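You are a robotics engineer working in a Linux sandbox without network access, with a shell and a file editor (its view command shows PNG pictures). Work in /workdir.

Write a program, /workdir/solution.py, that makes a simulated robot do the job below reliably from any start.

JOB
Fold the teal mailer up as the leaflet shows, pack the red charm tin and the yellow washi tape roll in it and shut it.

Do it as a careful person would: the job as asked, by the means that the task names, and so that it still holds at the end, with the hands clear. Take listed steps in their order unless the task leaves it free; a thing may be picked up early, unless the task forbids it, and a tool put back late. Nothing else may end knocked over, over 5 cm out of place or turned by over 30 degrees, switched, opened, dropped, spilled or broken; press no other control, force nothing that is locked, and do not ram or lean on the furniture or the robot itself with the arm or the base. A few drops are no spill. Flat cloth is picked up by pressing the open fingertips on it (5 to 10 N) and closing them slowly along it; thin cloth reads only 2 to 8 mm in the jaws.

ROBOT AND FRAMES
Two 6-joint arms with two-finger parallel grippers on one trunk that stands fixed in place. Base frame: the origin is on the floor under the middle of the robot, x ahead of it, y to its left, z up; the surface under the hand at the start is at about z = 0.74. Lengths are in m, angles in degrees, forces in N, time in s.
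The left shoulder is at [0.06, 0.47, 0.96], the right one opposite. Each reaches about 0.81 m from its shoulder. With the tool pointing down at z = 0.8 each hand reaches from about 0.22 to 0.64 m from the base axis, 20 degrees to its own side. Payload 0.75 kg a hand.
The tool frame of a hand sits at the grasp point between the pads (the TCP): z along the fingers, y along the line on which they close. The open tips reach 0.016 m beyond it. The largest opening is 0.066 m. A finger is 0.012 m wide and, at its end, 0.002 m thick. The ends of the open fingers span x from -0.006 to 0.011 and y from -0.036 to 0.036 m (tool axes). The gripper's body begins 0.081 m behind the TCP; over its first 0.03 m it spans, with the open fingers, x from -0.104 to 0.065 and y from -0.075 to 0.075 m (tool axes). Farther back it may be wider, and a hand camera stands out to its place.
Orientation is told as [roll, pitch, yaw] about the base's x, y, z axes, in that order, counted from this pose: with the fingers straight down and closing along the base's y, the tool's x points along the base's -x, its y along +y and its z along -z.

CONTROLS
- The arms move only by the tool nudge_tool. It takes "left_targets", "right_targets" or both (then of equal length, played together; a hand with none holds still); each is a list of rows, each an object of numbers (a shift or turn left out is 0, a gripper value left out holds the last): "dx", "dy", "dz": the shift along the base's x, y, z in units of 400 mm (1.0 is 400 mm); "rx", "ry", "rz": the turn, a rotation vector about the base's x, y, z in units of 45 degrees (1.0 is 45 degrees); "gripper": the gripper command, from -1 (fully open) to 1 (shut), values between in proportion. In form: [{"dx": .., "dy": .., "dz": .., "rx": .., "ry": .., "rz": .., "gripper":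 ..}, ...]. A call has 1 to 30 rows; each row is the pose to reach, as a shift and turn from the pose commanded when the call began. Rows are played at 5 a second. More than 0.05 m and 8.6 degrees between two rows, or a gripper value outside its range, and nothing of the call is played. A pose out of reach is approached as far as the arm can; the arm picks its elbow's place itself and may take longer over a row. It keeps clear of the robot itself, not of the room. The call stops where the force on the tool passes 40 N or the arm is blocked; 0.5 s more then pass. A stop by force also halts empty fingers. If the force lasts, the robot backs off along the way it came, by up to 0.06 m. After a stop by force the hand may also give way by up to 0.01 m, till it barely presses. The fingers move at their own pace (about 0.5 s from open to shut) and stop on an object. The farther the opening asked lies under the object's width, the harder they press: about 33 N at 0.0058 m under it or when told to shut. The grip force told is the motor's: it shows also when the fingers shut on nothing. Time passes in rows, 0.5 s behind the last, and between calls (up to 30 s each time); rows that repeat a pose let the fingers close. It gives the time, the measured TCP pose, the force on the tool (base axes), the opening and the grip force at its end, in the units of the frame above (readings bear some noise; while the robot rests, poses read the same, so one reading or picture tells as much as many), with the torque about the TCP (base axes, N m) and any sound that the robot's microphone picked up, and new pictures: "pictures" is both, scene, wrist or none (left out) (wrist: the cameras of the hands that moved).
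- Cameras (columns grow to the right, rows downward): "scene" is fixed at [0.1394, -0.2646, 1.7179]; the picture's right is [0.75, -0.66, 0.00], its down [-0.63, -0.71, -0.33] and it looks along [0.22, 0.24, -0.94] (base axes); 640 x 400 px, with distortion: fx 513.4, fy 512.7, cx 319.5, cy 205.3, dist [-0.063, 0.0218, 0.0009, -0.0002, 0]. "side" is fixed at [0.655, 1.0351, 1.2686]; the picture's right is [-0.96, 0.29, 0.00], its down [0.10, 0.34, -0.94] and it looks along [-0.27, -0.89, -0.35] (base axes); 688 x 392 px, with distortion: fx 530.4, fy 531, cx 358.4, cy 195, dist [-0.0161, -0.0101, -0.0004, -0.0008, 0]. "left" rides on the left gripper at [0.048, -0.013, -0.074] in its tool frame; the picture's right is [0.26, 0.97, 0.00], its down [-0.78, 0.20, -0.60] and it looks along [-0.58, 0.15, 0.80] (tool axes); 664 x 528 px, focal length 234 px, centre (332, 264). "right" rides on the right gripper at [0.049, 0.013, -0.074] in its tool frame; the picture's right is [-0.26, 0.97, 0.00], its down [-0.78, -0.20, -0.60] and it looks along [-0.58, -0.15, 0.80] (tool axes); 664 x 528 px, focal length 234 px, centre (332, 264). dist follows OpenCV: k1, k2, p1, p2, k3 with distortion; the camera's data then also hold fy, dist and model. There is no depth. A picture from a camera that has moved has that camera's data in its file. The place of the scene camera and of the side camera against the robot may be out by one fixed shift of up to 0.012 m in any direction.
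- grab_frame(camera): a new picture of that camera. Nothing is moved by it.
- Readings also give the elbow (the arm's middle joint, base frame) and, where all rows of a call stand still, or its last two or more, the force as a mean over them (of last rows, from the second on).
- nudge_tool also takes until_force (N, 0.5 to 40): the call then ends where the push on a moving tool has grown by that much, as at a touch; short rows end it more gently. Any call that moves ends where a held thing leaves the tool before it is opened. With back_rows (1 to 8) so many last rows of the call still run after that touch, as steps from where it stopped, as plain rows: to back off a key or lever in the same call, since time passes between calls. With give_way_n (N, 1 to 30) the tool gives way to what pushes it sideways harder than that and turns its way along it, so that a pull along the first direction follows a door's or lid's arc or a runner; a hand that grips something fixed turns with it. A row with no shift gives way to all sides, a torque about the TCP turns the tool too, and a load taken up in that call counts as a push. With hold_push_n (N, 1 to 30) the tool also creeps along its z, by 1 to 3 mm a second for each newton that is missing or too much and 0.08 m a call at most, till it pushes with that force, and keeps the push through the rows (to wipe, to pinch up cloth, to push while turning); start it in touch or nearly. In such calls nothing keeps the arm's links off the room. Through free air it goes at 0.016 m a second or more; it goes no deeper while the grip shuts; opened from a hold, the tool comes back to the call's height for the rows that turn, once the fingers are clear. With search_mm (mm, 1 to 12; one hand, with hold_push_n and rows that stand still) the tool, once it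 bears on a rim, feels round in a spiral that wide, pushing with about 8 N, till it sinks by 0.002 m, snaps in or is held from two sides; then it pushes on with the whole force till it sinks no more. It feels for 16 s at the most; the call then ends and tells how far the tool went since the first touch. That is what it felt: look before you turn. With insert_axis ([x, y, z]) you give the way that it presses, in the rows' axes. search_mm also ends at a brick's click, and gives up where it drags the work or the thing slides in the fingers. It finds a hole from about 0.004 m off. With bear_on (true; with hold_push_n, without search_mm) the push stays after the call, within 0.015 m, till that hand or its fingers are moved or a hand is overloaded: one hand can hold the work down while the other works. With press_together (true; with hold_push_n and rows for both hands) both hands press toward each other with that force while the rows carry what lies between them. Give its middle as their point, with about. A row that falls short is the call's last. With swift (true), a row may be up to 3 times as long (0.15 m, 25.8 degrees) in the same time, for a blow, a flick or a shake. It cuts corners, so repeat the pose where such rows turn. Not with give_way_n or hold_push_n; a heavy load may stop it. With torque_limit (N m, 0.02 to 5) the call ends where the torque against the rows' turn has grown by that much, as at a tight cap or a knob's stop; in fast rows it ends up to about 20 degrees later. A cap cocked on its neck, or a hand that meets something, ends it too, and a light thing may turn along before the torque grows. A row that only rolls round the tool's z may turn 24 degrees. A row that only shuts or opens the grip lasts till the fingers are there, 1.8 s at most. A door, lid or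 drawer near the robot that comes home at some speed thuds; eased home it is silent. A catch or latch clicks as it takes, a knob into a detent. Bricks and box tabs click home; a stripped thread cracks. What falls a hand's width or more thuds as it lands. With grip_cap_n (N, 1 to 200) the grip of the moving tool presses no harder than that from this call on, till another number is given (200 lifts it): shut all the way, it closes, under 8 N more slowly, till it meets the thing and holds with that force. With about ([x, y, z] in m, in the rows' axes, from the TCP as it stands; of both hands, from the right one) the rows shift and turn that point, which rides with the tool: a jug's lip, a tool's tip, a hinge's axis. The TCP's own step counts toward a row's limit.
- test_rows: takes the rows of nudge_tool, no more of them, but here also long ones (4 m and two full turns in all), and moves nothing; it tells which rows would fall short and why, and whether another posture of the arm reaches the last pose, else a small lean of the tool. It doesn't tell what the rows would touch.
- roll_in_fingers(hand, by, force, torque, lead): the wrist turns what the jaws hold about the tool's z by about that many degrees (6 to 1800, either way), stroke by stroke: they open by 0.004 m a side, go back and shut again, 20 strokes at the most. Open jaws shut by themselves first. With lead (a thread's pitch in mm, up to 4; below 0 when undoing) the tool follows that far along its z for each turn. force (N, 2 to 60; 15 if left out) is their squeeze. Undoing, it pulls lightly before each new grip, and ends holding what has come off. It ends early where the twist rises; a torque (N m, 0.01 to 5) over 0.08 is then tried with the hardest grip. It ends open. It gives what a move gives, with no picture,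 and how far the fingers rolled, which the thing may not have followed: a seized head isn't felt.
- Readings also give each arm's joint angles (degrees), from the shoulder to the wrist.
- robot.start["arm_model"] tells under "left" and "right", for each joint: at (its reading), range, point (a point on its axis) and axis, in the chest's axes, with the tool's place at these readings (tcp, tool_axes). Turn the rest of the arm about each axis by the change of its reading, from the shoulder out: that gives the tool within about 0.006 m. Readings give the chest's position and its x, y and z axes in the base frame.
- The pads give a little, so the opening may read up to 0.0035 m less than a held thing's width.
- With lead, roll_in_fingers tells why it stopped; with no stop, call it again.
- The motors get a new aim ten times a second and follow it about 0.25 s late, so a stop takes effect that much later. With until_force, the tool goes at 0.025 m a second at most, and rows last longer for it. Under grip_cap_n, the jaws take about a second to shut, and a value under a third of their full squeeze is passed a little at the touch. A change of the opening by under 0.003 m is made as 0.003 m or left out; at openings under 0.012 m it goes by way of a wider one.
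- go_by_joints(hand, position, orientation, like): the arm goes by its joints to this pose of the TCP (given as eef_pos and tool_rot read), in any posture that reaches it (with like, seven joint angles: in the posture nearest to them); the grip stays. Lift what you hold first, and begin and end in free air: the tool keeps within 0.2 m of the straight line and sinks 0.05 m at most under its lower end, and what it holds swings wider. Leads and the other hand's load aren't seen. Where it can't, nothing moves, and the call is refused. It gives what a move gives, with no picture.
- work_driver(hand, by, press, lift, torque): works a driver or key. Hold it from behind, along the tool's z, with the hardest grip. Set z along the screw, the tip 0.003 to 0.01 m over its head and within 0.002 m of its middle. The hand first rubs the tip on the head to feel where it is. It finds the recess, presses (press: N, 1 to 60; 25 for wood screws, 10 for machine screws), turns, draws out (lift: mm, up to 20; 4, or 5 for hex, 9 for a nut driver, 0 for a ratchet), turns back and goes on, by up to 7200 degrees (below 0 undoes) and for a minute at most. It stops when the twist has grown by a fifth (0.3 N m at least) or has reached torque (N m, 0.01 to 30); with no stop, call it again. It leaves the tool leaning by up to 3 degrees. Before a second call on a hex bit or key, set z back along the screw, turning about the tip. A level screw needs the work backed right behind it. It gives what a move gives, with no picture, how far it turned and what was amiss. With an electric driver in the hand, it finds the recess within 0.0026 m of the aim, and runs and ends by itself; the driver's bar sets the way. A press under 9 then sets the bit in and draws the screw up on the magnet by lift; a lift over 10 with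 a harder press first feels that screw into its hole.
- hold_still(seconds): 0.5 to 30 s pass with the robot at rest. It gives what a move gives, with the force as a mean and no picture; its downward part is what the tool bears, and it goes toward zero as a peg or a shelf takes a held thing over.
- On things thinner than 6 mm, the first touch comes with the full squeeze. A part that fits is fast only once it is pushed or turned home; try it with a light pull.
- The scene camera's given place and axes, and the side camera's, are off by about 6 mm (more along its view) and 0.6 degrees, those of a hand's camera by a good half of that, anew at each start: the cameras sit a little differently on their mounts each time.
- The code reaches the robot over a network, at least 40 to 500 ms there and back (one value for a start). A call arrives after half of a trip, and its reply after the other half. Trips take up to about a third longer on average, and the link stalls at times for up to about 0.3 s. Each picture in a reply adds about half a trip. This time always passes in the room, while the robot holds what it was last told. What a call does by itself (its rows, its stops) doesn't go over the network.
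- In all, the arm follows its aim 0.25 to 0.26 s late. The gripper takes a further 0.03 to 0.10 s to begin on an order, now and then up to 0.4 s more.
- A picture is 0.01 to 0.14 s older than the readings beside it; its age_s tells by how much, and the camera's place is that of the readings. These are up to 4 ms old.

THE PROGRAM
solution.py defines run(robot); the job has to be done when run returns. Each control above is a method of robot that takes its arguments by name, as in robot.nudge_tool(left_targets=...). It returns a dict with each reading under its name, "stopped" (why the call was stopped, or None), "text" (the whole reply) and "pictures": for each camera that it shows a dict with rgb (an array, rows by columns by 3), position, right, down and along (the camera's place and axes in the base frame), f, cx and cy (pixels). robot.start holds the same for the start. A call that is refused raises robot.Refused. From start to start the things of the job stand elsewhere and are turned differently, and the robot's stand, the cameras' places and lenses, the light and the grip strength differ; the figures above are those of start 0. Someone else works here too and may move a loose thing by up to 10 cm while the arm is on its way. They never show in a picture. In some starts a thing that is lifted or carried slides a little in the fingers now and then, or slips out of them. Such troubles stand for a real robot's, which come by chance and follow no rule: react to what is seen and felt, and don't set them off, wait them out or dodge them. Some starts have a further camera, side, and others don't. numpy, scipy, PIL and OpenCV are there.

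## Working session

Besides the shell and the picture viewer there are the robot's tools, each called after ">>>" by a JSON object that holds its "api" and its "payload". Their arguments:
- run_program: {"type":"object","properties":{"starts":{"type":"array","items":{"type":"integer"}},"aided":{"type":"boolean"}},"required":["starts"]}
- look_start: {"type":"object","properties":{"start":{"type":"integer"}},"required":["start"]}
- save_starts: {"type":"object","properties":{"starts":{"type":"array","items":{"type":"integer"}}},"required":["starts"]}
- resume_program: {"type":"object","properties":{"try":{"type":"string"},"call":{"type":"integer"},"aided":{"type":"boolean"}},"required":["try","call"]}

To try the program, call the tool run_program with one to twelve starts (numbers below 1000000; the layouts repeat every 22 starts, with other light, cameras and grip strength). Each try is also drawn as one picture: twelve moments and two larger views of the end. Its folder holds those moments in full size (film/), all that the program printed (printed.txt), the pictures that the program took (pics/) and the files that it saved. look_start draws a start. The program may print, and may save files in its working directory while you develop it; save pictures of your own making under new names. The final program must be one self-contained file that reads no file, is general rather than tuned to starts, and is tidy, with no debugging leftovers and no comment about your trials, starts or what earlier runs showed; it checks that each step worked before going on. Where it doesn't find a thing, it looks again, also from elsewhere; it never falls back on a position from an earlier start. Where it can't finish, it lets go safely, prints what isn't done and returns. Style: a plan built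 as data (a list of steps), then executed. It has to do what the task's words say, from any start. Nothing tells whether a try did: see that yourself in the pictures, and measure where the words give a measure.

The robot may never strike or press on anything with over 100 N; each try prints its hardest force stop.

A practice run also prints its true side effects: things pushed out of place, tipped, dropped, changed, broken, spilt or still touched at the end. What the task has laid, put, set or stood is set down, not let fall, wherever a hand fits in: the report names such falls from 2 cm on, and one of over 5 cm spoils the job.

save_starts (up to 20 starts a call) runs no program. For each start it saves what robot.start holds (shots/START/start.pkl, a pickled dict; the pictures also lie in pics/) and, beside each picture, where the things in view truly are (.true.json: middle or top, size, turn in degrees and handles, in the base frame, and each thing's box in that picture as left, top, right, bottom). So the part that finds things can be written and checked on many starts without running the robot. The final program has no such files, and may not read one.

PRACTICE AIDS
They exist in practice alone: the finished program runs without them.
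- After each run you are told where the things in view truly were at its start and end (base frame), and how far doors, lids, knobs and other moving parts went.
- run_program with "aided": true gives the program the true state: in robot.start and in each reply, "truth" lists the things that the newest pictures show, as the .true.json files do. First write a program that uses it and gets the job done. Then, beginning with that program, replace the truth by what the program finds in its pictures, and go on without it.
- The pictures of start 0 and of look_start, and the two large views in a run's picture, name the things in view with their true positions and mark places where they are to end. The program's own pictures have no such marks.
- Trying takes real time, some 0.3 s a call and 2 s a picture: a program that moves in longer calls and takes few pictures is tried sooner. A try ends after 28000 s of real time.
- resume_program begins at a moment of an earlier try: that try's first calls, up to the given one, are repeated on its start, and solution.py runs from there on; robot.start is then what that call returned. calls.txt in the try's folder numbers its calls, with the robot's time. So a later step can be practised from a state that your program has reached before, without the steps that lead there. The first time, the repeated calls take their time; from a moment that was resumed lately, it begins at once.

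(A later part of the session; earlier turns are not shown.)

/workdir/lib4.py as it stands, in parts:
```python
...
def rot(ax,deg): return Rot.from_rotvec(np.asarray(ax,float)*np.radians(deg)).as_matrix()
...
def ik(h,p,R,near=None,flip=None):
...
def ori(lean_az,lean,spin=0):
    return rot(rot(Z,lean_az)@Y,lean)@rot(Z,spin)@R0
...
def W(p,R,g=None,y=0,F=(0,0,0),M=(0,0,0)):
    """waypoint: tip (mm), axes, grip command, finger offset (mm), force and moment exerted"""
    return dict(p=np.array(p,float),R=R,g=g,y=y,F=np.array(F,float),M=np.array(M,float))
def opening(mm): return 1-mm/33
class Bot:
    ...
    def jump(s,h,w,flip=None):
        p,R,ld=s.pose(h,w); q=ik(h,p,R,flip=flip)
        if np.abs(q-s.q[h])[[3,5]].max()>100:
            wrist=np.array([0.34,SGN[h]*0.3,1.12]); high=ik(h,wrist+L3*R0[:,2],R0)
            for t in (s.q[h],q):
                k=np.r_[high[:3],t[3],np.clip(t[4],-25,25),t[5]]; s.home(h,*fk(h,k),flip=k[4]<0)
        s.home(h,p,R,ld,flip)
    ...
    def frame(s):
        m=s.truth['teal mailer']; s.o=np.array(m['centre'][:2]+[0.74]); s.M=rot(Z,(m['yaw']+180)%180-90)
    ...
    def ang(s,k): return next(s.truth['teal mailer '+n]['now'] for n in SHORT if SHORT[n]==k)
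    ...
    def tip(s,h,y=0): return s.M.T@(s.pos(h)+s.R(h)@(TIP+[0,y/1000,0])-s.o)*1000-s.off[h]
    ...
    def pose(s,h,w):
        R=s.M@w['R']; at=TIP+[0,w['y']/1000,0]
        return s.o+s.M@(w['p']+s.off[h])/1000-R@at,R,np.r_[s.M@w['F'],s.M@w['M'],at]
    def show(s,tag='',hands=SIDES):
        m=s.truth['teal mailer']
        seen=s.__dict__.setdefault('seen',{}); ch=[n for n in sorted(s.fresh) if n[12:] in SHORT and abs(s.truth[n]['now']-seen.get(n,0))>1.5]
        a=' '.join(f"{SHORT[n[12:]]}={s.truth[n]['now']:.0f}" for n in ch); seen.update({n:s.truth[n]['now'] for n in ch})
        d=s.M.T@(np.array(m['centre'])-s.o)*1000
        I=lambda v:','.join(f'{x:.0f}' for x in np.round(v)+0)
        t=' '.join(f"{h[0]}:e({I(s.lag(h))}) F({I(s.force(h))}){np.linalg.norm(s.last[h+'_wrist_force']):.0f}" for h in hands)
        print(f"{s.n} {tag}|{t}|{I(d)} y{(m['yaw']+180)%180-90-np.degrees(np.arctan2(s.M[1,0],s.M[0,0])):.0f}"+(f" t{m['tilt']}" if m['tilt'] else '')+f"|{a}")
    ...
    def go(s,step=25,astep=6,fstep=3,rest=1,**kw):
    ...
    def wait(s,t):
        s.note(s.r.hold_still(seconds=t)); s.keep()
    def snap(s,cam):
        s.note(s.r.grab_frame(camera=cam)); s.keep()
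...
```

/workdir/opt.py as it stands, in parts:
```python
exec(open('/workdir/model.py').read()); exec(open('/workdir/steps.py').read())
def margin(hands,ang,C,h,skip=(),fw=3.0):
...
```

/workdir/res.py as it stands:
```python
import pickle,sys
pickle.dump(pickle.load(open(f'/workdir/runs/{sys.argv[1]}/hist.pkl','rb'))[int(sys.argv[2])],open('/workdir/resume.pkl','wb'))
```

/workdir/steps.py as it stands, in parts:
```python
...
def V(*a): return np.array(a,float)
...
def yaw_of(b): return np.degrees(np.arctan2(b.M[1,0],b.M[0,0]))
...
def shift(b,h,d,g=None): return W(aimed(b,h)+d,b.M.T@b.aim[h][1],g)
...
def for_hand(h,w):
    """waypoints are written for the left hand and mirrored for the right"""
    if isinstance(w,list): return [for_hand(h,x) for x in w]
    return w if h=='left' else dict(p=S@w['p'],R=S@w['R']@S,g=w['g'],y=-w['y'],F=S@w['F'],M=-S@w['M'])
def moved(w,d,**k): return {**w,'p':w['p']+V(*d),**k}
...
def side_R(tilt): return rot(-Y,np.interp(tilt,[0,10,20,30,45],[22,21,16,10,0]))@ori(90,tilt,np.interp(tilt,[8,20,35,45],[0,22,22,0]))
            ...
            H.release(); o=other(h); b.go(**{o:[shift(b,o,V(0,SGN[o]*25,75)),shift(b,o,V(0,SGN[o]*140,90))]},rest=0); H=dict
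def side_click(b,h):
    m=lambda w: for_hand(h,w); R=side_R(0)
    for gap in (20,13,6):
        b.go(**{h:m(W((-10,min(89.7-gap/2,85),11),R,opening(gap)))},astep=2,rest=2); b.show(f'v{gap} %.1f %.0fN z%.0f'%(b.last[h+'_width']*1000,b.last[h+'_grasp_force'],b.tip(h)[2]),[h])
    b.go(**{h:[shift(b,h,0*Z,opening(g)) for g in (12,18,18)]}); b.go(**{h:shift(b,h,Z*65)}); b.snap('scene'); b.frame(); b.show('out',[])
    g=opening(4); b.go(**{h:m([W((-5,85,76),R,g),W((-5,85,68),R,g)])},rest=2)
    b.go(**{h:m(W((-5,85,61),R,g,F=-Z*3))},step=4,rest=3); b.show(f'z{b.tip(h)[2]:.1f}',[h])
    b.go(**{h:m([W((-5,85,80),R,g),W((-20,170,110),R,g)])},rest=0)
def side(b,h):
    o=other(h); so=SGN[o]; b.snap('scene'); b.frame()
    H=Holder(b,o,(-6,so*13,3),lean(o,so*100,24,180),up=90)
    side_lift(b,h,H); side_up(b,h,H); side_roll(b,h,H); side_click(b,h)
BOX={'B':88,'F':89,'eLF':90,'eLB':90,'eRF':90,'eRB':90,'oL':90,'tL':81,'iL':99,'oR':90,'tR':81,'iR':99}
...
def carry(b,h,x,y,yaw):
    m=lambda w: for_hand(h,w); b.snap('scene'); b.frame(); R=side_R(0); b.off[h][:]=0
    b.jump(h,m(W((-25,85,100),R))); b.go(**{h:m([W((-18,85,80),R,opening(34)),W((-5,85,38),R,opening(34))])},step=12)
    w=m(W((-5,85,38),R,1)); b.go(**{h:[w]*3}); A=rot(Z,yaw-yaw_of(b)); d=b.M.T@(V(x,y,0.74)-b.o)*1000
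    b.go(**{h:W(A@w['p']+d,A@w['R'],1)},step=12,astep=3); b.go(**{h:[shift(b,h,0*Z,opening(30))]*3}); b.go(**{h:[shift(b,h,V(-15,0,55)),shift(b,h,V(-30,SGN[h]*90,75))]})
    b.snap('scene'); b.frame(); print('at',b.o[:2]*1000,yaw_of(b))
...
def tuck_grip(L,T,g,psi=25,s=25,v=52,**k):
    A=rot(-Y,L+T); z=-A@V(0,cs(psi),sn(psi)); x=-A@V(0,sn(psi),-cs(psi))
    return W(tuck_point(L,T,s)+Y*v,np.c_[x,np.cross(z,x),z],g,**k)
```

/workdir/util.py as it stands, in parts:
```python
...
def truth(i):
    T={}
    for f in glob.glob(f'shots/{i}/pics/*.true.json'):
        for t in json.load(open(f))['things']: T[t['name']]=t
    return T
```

```bash
cd /workdir && python3 - <<'EOF'
s=open('steps.py').read()
i=s.index('def side_click'); j=s.index('def side(b,h)')
s=s[:i]+'''def side_click(b,h):
    m=lambda w: for_hand(h,w); R=side_R(0)
    for gap in (20,13,6):
        b.go(**{h:m(W((-10,min(89.7-gap/2,85),11),R,opening(gap)))},astep=2,rest=2); b.show(f'v{gap} %.1f %.0fN z%.0f'%(b.last[h+'_width']*1000,b.last[h+'_grasp_force'],b.tip(h)[2]),[h])
    b.go(**{h:[shift(b,h,0*Z,opening(g)) for g in (12,18,18)]}); b.go(**{h:shift(b,h,Z*65)}); b.snap('scene'); b.frame(); b.show('out',[])
    seat(b,h)
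def seat(b,h):
    m=lambda w: for_hand(h,w); R=side_R(42); w=W((-25,59,55),R,1)
    b.go(**{h:m([moved(w,(0,5,35)),moved(w,(0,0,8))])},rest=0)
    b.go(**{h:m(moved(w,(0,0,0),F=-Z*12))},step=4,rest=3); b.show(f'z{b.tip(h)[2]:.1f}',[h])
    b.go(**{h:m([moved(w,(0,0,25)),W((-25,170,110),R,1)])},rest=0)
'''+s[j:]
s+='''def local(b,p): return b.M.T@(V(*p)-b.o)*1000
def roomy(b,h,ws):
    """the waypoint that keeps the wrist joints farthest from their ends"""
    return min(ws,key=lambda w:np.abs(ik(h,*b.pose(h,w)[:2],flip=False)[[3,5]]).max())
def pack(b,h,name):
    b.snap('scene'); b.frame(); t=b.truth[name]; p=local(b,t['centre']); p[2]=5; R=ori(180,12,180); b.off[h][:]=0
    if 'tin' in name:
        w=roomy(b,h,[W(p,rot(Z,t['yaw']-yaw_of(b)+k)@R,-1) for k in (0,180)]); to=V(4,-22,8.5); loose=57
    else:
        w=roomy(b,h,[W(p-rot(Z,k)@Y*20,rot(Z,k)@R,opening(24)) for k in (0,45,-45,90,-90)]); to=V(4,23,8.5); loose=18
    b.jump(h,moved(w,Z*60,g=None),False); b.go(**{h:[moved(w,Z*30),w]},step=10,rest=2); b.show('at',[h])
    b.go(**{h:[{**w,'g':1}]*3}); b.go(**{h:moved(w,Z*85,g=1)}); print('held',b.last[h+'_width'])
    high=W(to+V(-12,0,85),R,1); b.go(**{h:[{**high,'p':high['p']+V(0,SGN[h]*130,0)},high]},step=30,astep=8,rest=0)
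    b.go(**{h:[W(to+Z*15,R,1),W(to,R,1,F=-2*Z)]},step=10,rest=2); b.show('down',[h])
    b.go(**{h:[W(to,R,opening(loose))]*3}); b.go(**{h:[W(to+V(-5,0,30),R),W(to+V(-18,0,85),R),W(to+V(-30,SGN[h]*170,95),R)]},step=15,rest=0)
    b.snap('scene'); print(name,local(b,b.truth[name]['centre']))
def tuck(b,h):
    m=lambda w: for_hand(h,w); b.snap('scene'); b.frame(); L0=b.ang('B')+b.ang('Lid')-90
    grip=lambda L,T,g,**k: tuck_grip(L,T,g,22,27,**k); w=grip(L0,0,opening(40)); back=-w['R'][:,2]
    b.jump(h,m(moved(w,back*70,g=None)),False); b.go(**{h:m([moved(w,back*50),w])},step=12); b.go(**{h:m([{**w,'g':1}]*4)}); b.show('grip',[h])
    for L,T in ((-3,30),(-6,60),(-9,90),(-12,110)): b.go(**{h:m(grip(L,T,1))},astep=5); b.show(f'T{T}',[h])
    b.wait(3); w=grip(-3,62,1); b.go(**{h:m([grip(-8,90,1),w])}); b.go(**{h:m([{**w,'g':opening(30)}]*3)})
    b.go(**{h:m(moved(w,-w['R'][:,2]*60,g=None))}); b.snap('scene'); b.show('tuck',[])
'''
open('steps.py','w').write(s)
EOF
cat > e33.py <<'EOF'
def run(robot):
    b=Bot(robot); b.jump('left',W((-25,120,110),side_R(42))); seat(b,'left'); carry(b,'right',0.365,0,0)
    pack(b,'left','yellow washi tape roll'); pack(b,'right','red charm tin'); tuck(b,'left')
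EOF
cat lib4.py steps.py e33.py > solution.py; python3 res.py 043_start19 224
```

```text
(no output)
```

>>> {"api": "resume_program", "payload": {"try": "043_start19", "call": 224, "aided": true}}

```text
start 19: the program ran to its end; ended at 514 s after 51 calls; force stops 0; side effects: none; picture: runs/048_start19/film.png
truly, at the start (base frame, m): teal mailer middle [0.351, 0.036, 0.741], turned -95.0 degrees; red charm tin middle [0.399, -0.3, 0.749], turned -104.0 degrees; teal mailer inside top [0.355, 0.035, 0.743], turned -95.0 degrees; yellow washi tape roll middle [0.412, 0.369, 0.748], turned -105.0 degrees; teal mailer left wall top middle [0.363, 0.186, 0.741], turned to 0.0 degrees (shut 90.0, open 0.0); teal mailer left inner wall middle [0.366, 0.218, 0.741], turned to 0.0 degrees (shut 90.0, open 0.0); teal mailer left outer wall middle [0.361, 0.153, 0.741], turned to -0.0 degrees (shut 90.0, open 0.0); teal mailer left back ear middle [0.444, 0.138, 0.741], turned to 0.0 degrees (shut 90.0, open 0.0); teal mailer left front ear middle [0.275, 0.152, 0.741], turned to -0.0 degrees (shut 90.0, open 0.0); teal mailer left lid wing middle [0.53, 0.12, 0.741], turned to 0.0 degrees (shut 90.0, open 0.0); teal mailer back wall middle [0.437, 0.029, 0.741], turned to -0.0 degrees (shut 90.0, open 0.0); teal mailer front wall middle [0.265, 0.043, 0.741], turned to 0.0 degrees (shut 90.0, open 0.0); teal mailer right wall top middle [0.338, -0.115, 0.741], turned to 0.0 degrees (shut 90.0, open 0.0); teal mailer right inner wall middle [0.336, -0.147, 0.741], turned to 0.0 degrees (shut 90.0, open 0.0); teal mailer right outer wall middle [0.341, -0.082, 0.741], turned to -0.0 degrees (shut 90.0, open 0.0); teal mailer right front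 ear middle [0.257, -0.067, 0.741], turned to -0.0 degrees (shut 90.0, open 0.0)
truly, at the end (base frame, m): teal mailer middle [0.424, 0.005, 0.741], turned -84.0 degrees; red charm tin middle [0.422, -0.016, 0.752], turned 6.0 degrees; teal mailer inside top [0.428, 0.005, 0.743], turned -84.0 degrees; yellow washi tape roll middle [0.415, 0.05, 0.751], turned 167.0 degrees; teal mailer left lid wing middle [0.466, 0.108, 0.856], turned to 1.2 degrees (shut 90.0, open 0.0); teal mailer tuck flap middle [0.457, 0.008, 0.929], turned to 42.5 degrees (shut 90.0, open 0.0); teal mailer left wall top middle [0.415, 0.089, 0.8], turned to 92.8 degrees (shut 90.0, open 0.0); teal mailer right front ear middle [0.401, -0.083, 0.77], turned to 89.5 degrees (shut 90.0, open 0.0); teal mailer right wall top middle [0.433, -0.08, 0.8], turned to 91.6 degrees (shut 90.0, open 0.0); teal mailer right outer wall middle [0.433, -0.083, 0.771], turned to 89.5 degrees (shut 90.0, open 0.0); teal mailer lid middle [0.477, 0.01, 0.855], turned to 0.7 degrees (shut 90.0, open 0.0); teal mailer right inner wall middle [0.433, -0.076, 0.771], turned to 87.7 degrees (shut 90.0, open 0.0); teal mailer left outer wall middle [0.415, 0.093, 0.771], turned to 89.5 degrees (shut 90.0, open 0.0); teal mailer left inner wall middle [0.415, 0.086, 0.771], turned to 86.5 degrees (shut 90.0, open 0.0); teal mailer right lid wing middle [0.487, -0.088, 0.856], turned to 0.9 degrees (shut 90.0, open 0.0); teal mailer right back ear middle [0.464, -0.077, 0.769], turned to 89.5 degrees (shut 90.0, open 0.0)
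truly, parts that move: teal mailer left wall top turns from 90 (shut) to 0 (open) degrees: 0 at the start, 0 to 94 on the way, 92.8 at the end; teal mailer left inner wall turns from 90 (shut) to 0 (open) degrees: 0 at the start, 0 to 98.7 on the way, 86.5 at the end; teal mailer left outer wall turns from 90 (shut) to 0 (open) degrees: -0 at the start, -0 to 90.4 on the way, 89.5 at the end; teal mailer left back ear turns from 90 (shut) to 0 (open) degrees: 0 at the start, 0 to 90 on the way, 89.5 at the end; teal mailer left front ear turns from 90 (shut) to 0 (open) degrees: -0 at the start, -0 to -0 on the way, -0 at the end; teal mailer left lid wing turns from 90 (shut) to 0 (open) degrees: 0 at the start, 0 to 1.2 on the way, 1.2 at the end; teal mailer back wall turns from 90 (shut) to 0 (open) degrees: -0 at the start, -0 to 91.2 on the way, 91.2 at the end; teal mailer front wall turns from 90 (shut) to 0 (open) degrees: 0 at the start, 0 to 89.4 on the way, 89.4 at the end
229 z49.3|l:e(0,0,-6) F(-5,10,-8)17|0,0,1 y0|B=89 F=89 eLB=90 iL=86 oL=90 tL=94 eRF=90 oR=90 tR=92
at [363.   2.] 1.0
241 at|l:e(-1,2,0) F(0,0,-5)3|0,0,1 y0|eRB=90 iR=88
held 0.0104
245 down|l:e(0,0,-1) F(-1,1,-2)4|0,0,1 y0|
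yellow washi tape roll [ 3.8 45.9 11. ]
253 at|r:e(-1,-1,-1) F(-2,-1,2)3|0,0,1 y0|
held 0.047
257 down|r:e(1,0,-1) F(-2,-2,0)3|0,0,1 y0|
red charm tin [  4.7 -20.1  12. ]
266 grip|l:e(1,-1,1) F(-1,1,-1)4|0,0,1 y0|
267 T30|l:e(-1,-1,1) F(0,1,0)9|27,-2,2 y1|Lid=8 T=14
268 T60|l:e(-2,-1,-1) F(1,-1,-1)3|51,-2,4 y2 t1|Lid=11 T=36
269 T90|l:e(-1,-1,0) F(-1,2,-1)4|65,-1,6 y3 t3|T=63
270 T110|l:e(-1,-1,0) F(-2,3,-1)6|71,-1,7 y3 t4|B=91 Lid=9 T=82
275 tuck||61,2,1 y5|Lid=1 T=42
```

```bash
cd /workdir; ls
```

```text
an1.py
an2.py
an3.py
e1.py
e10.py
e11.py
e12.py
e13.py
e14.py
e15.py
e16.py
e17.py
e18.py
e19.py
e2.py
e20.py
e21.py
e22.py
e23.py
e24.py
e25.py
e26.py
e27.py
e28.py
e29.py
e3.py
e30.py
e31.py
e32.py
e33.py
e4.py
e5.py
e6.py
e7.py
e8.py
e9.py
geo.py
hand.py
kin.py
kinlib.py
lib0.py
lib1.py
lib2.py
lib3.py
lib4.py
model.py
mont.py
opt.py
ov.py
p1.py
pics
res.py
resume.pkl
runs
shots
solution.py
start0
steps.py
t.py
util.py
v
```

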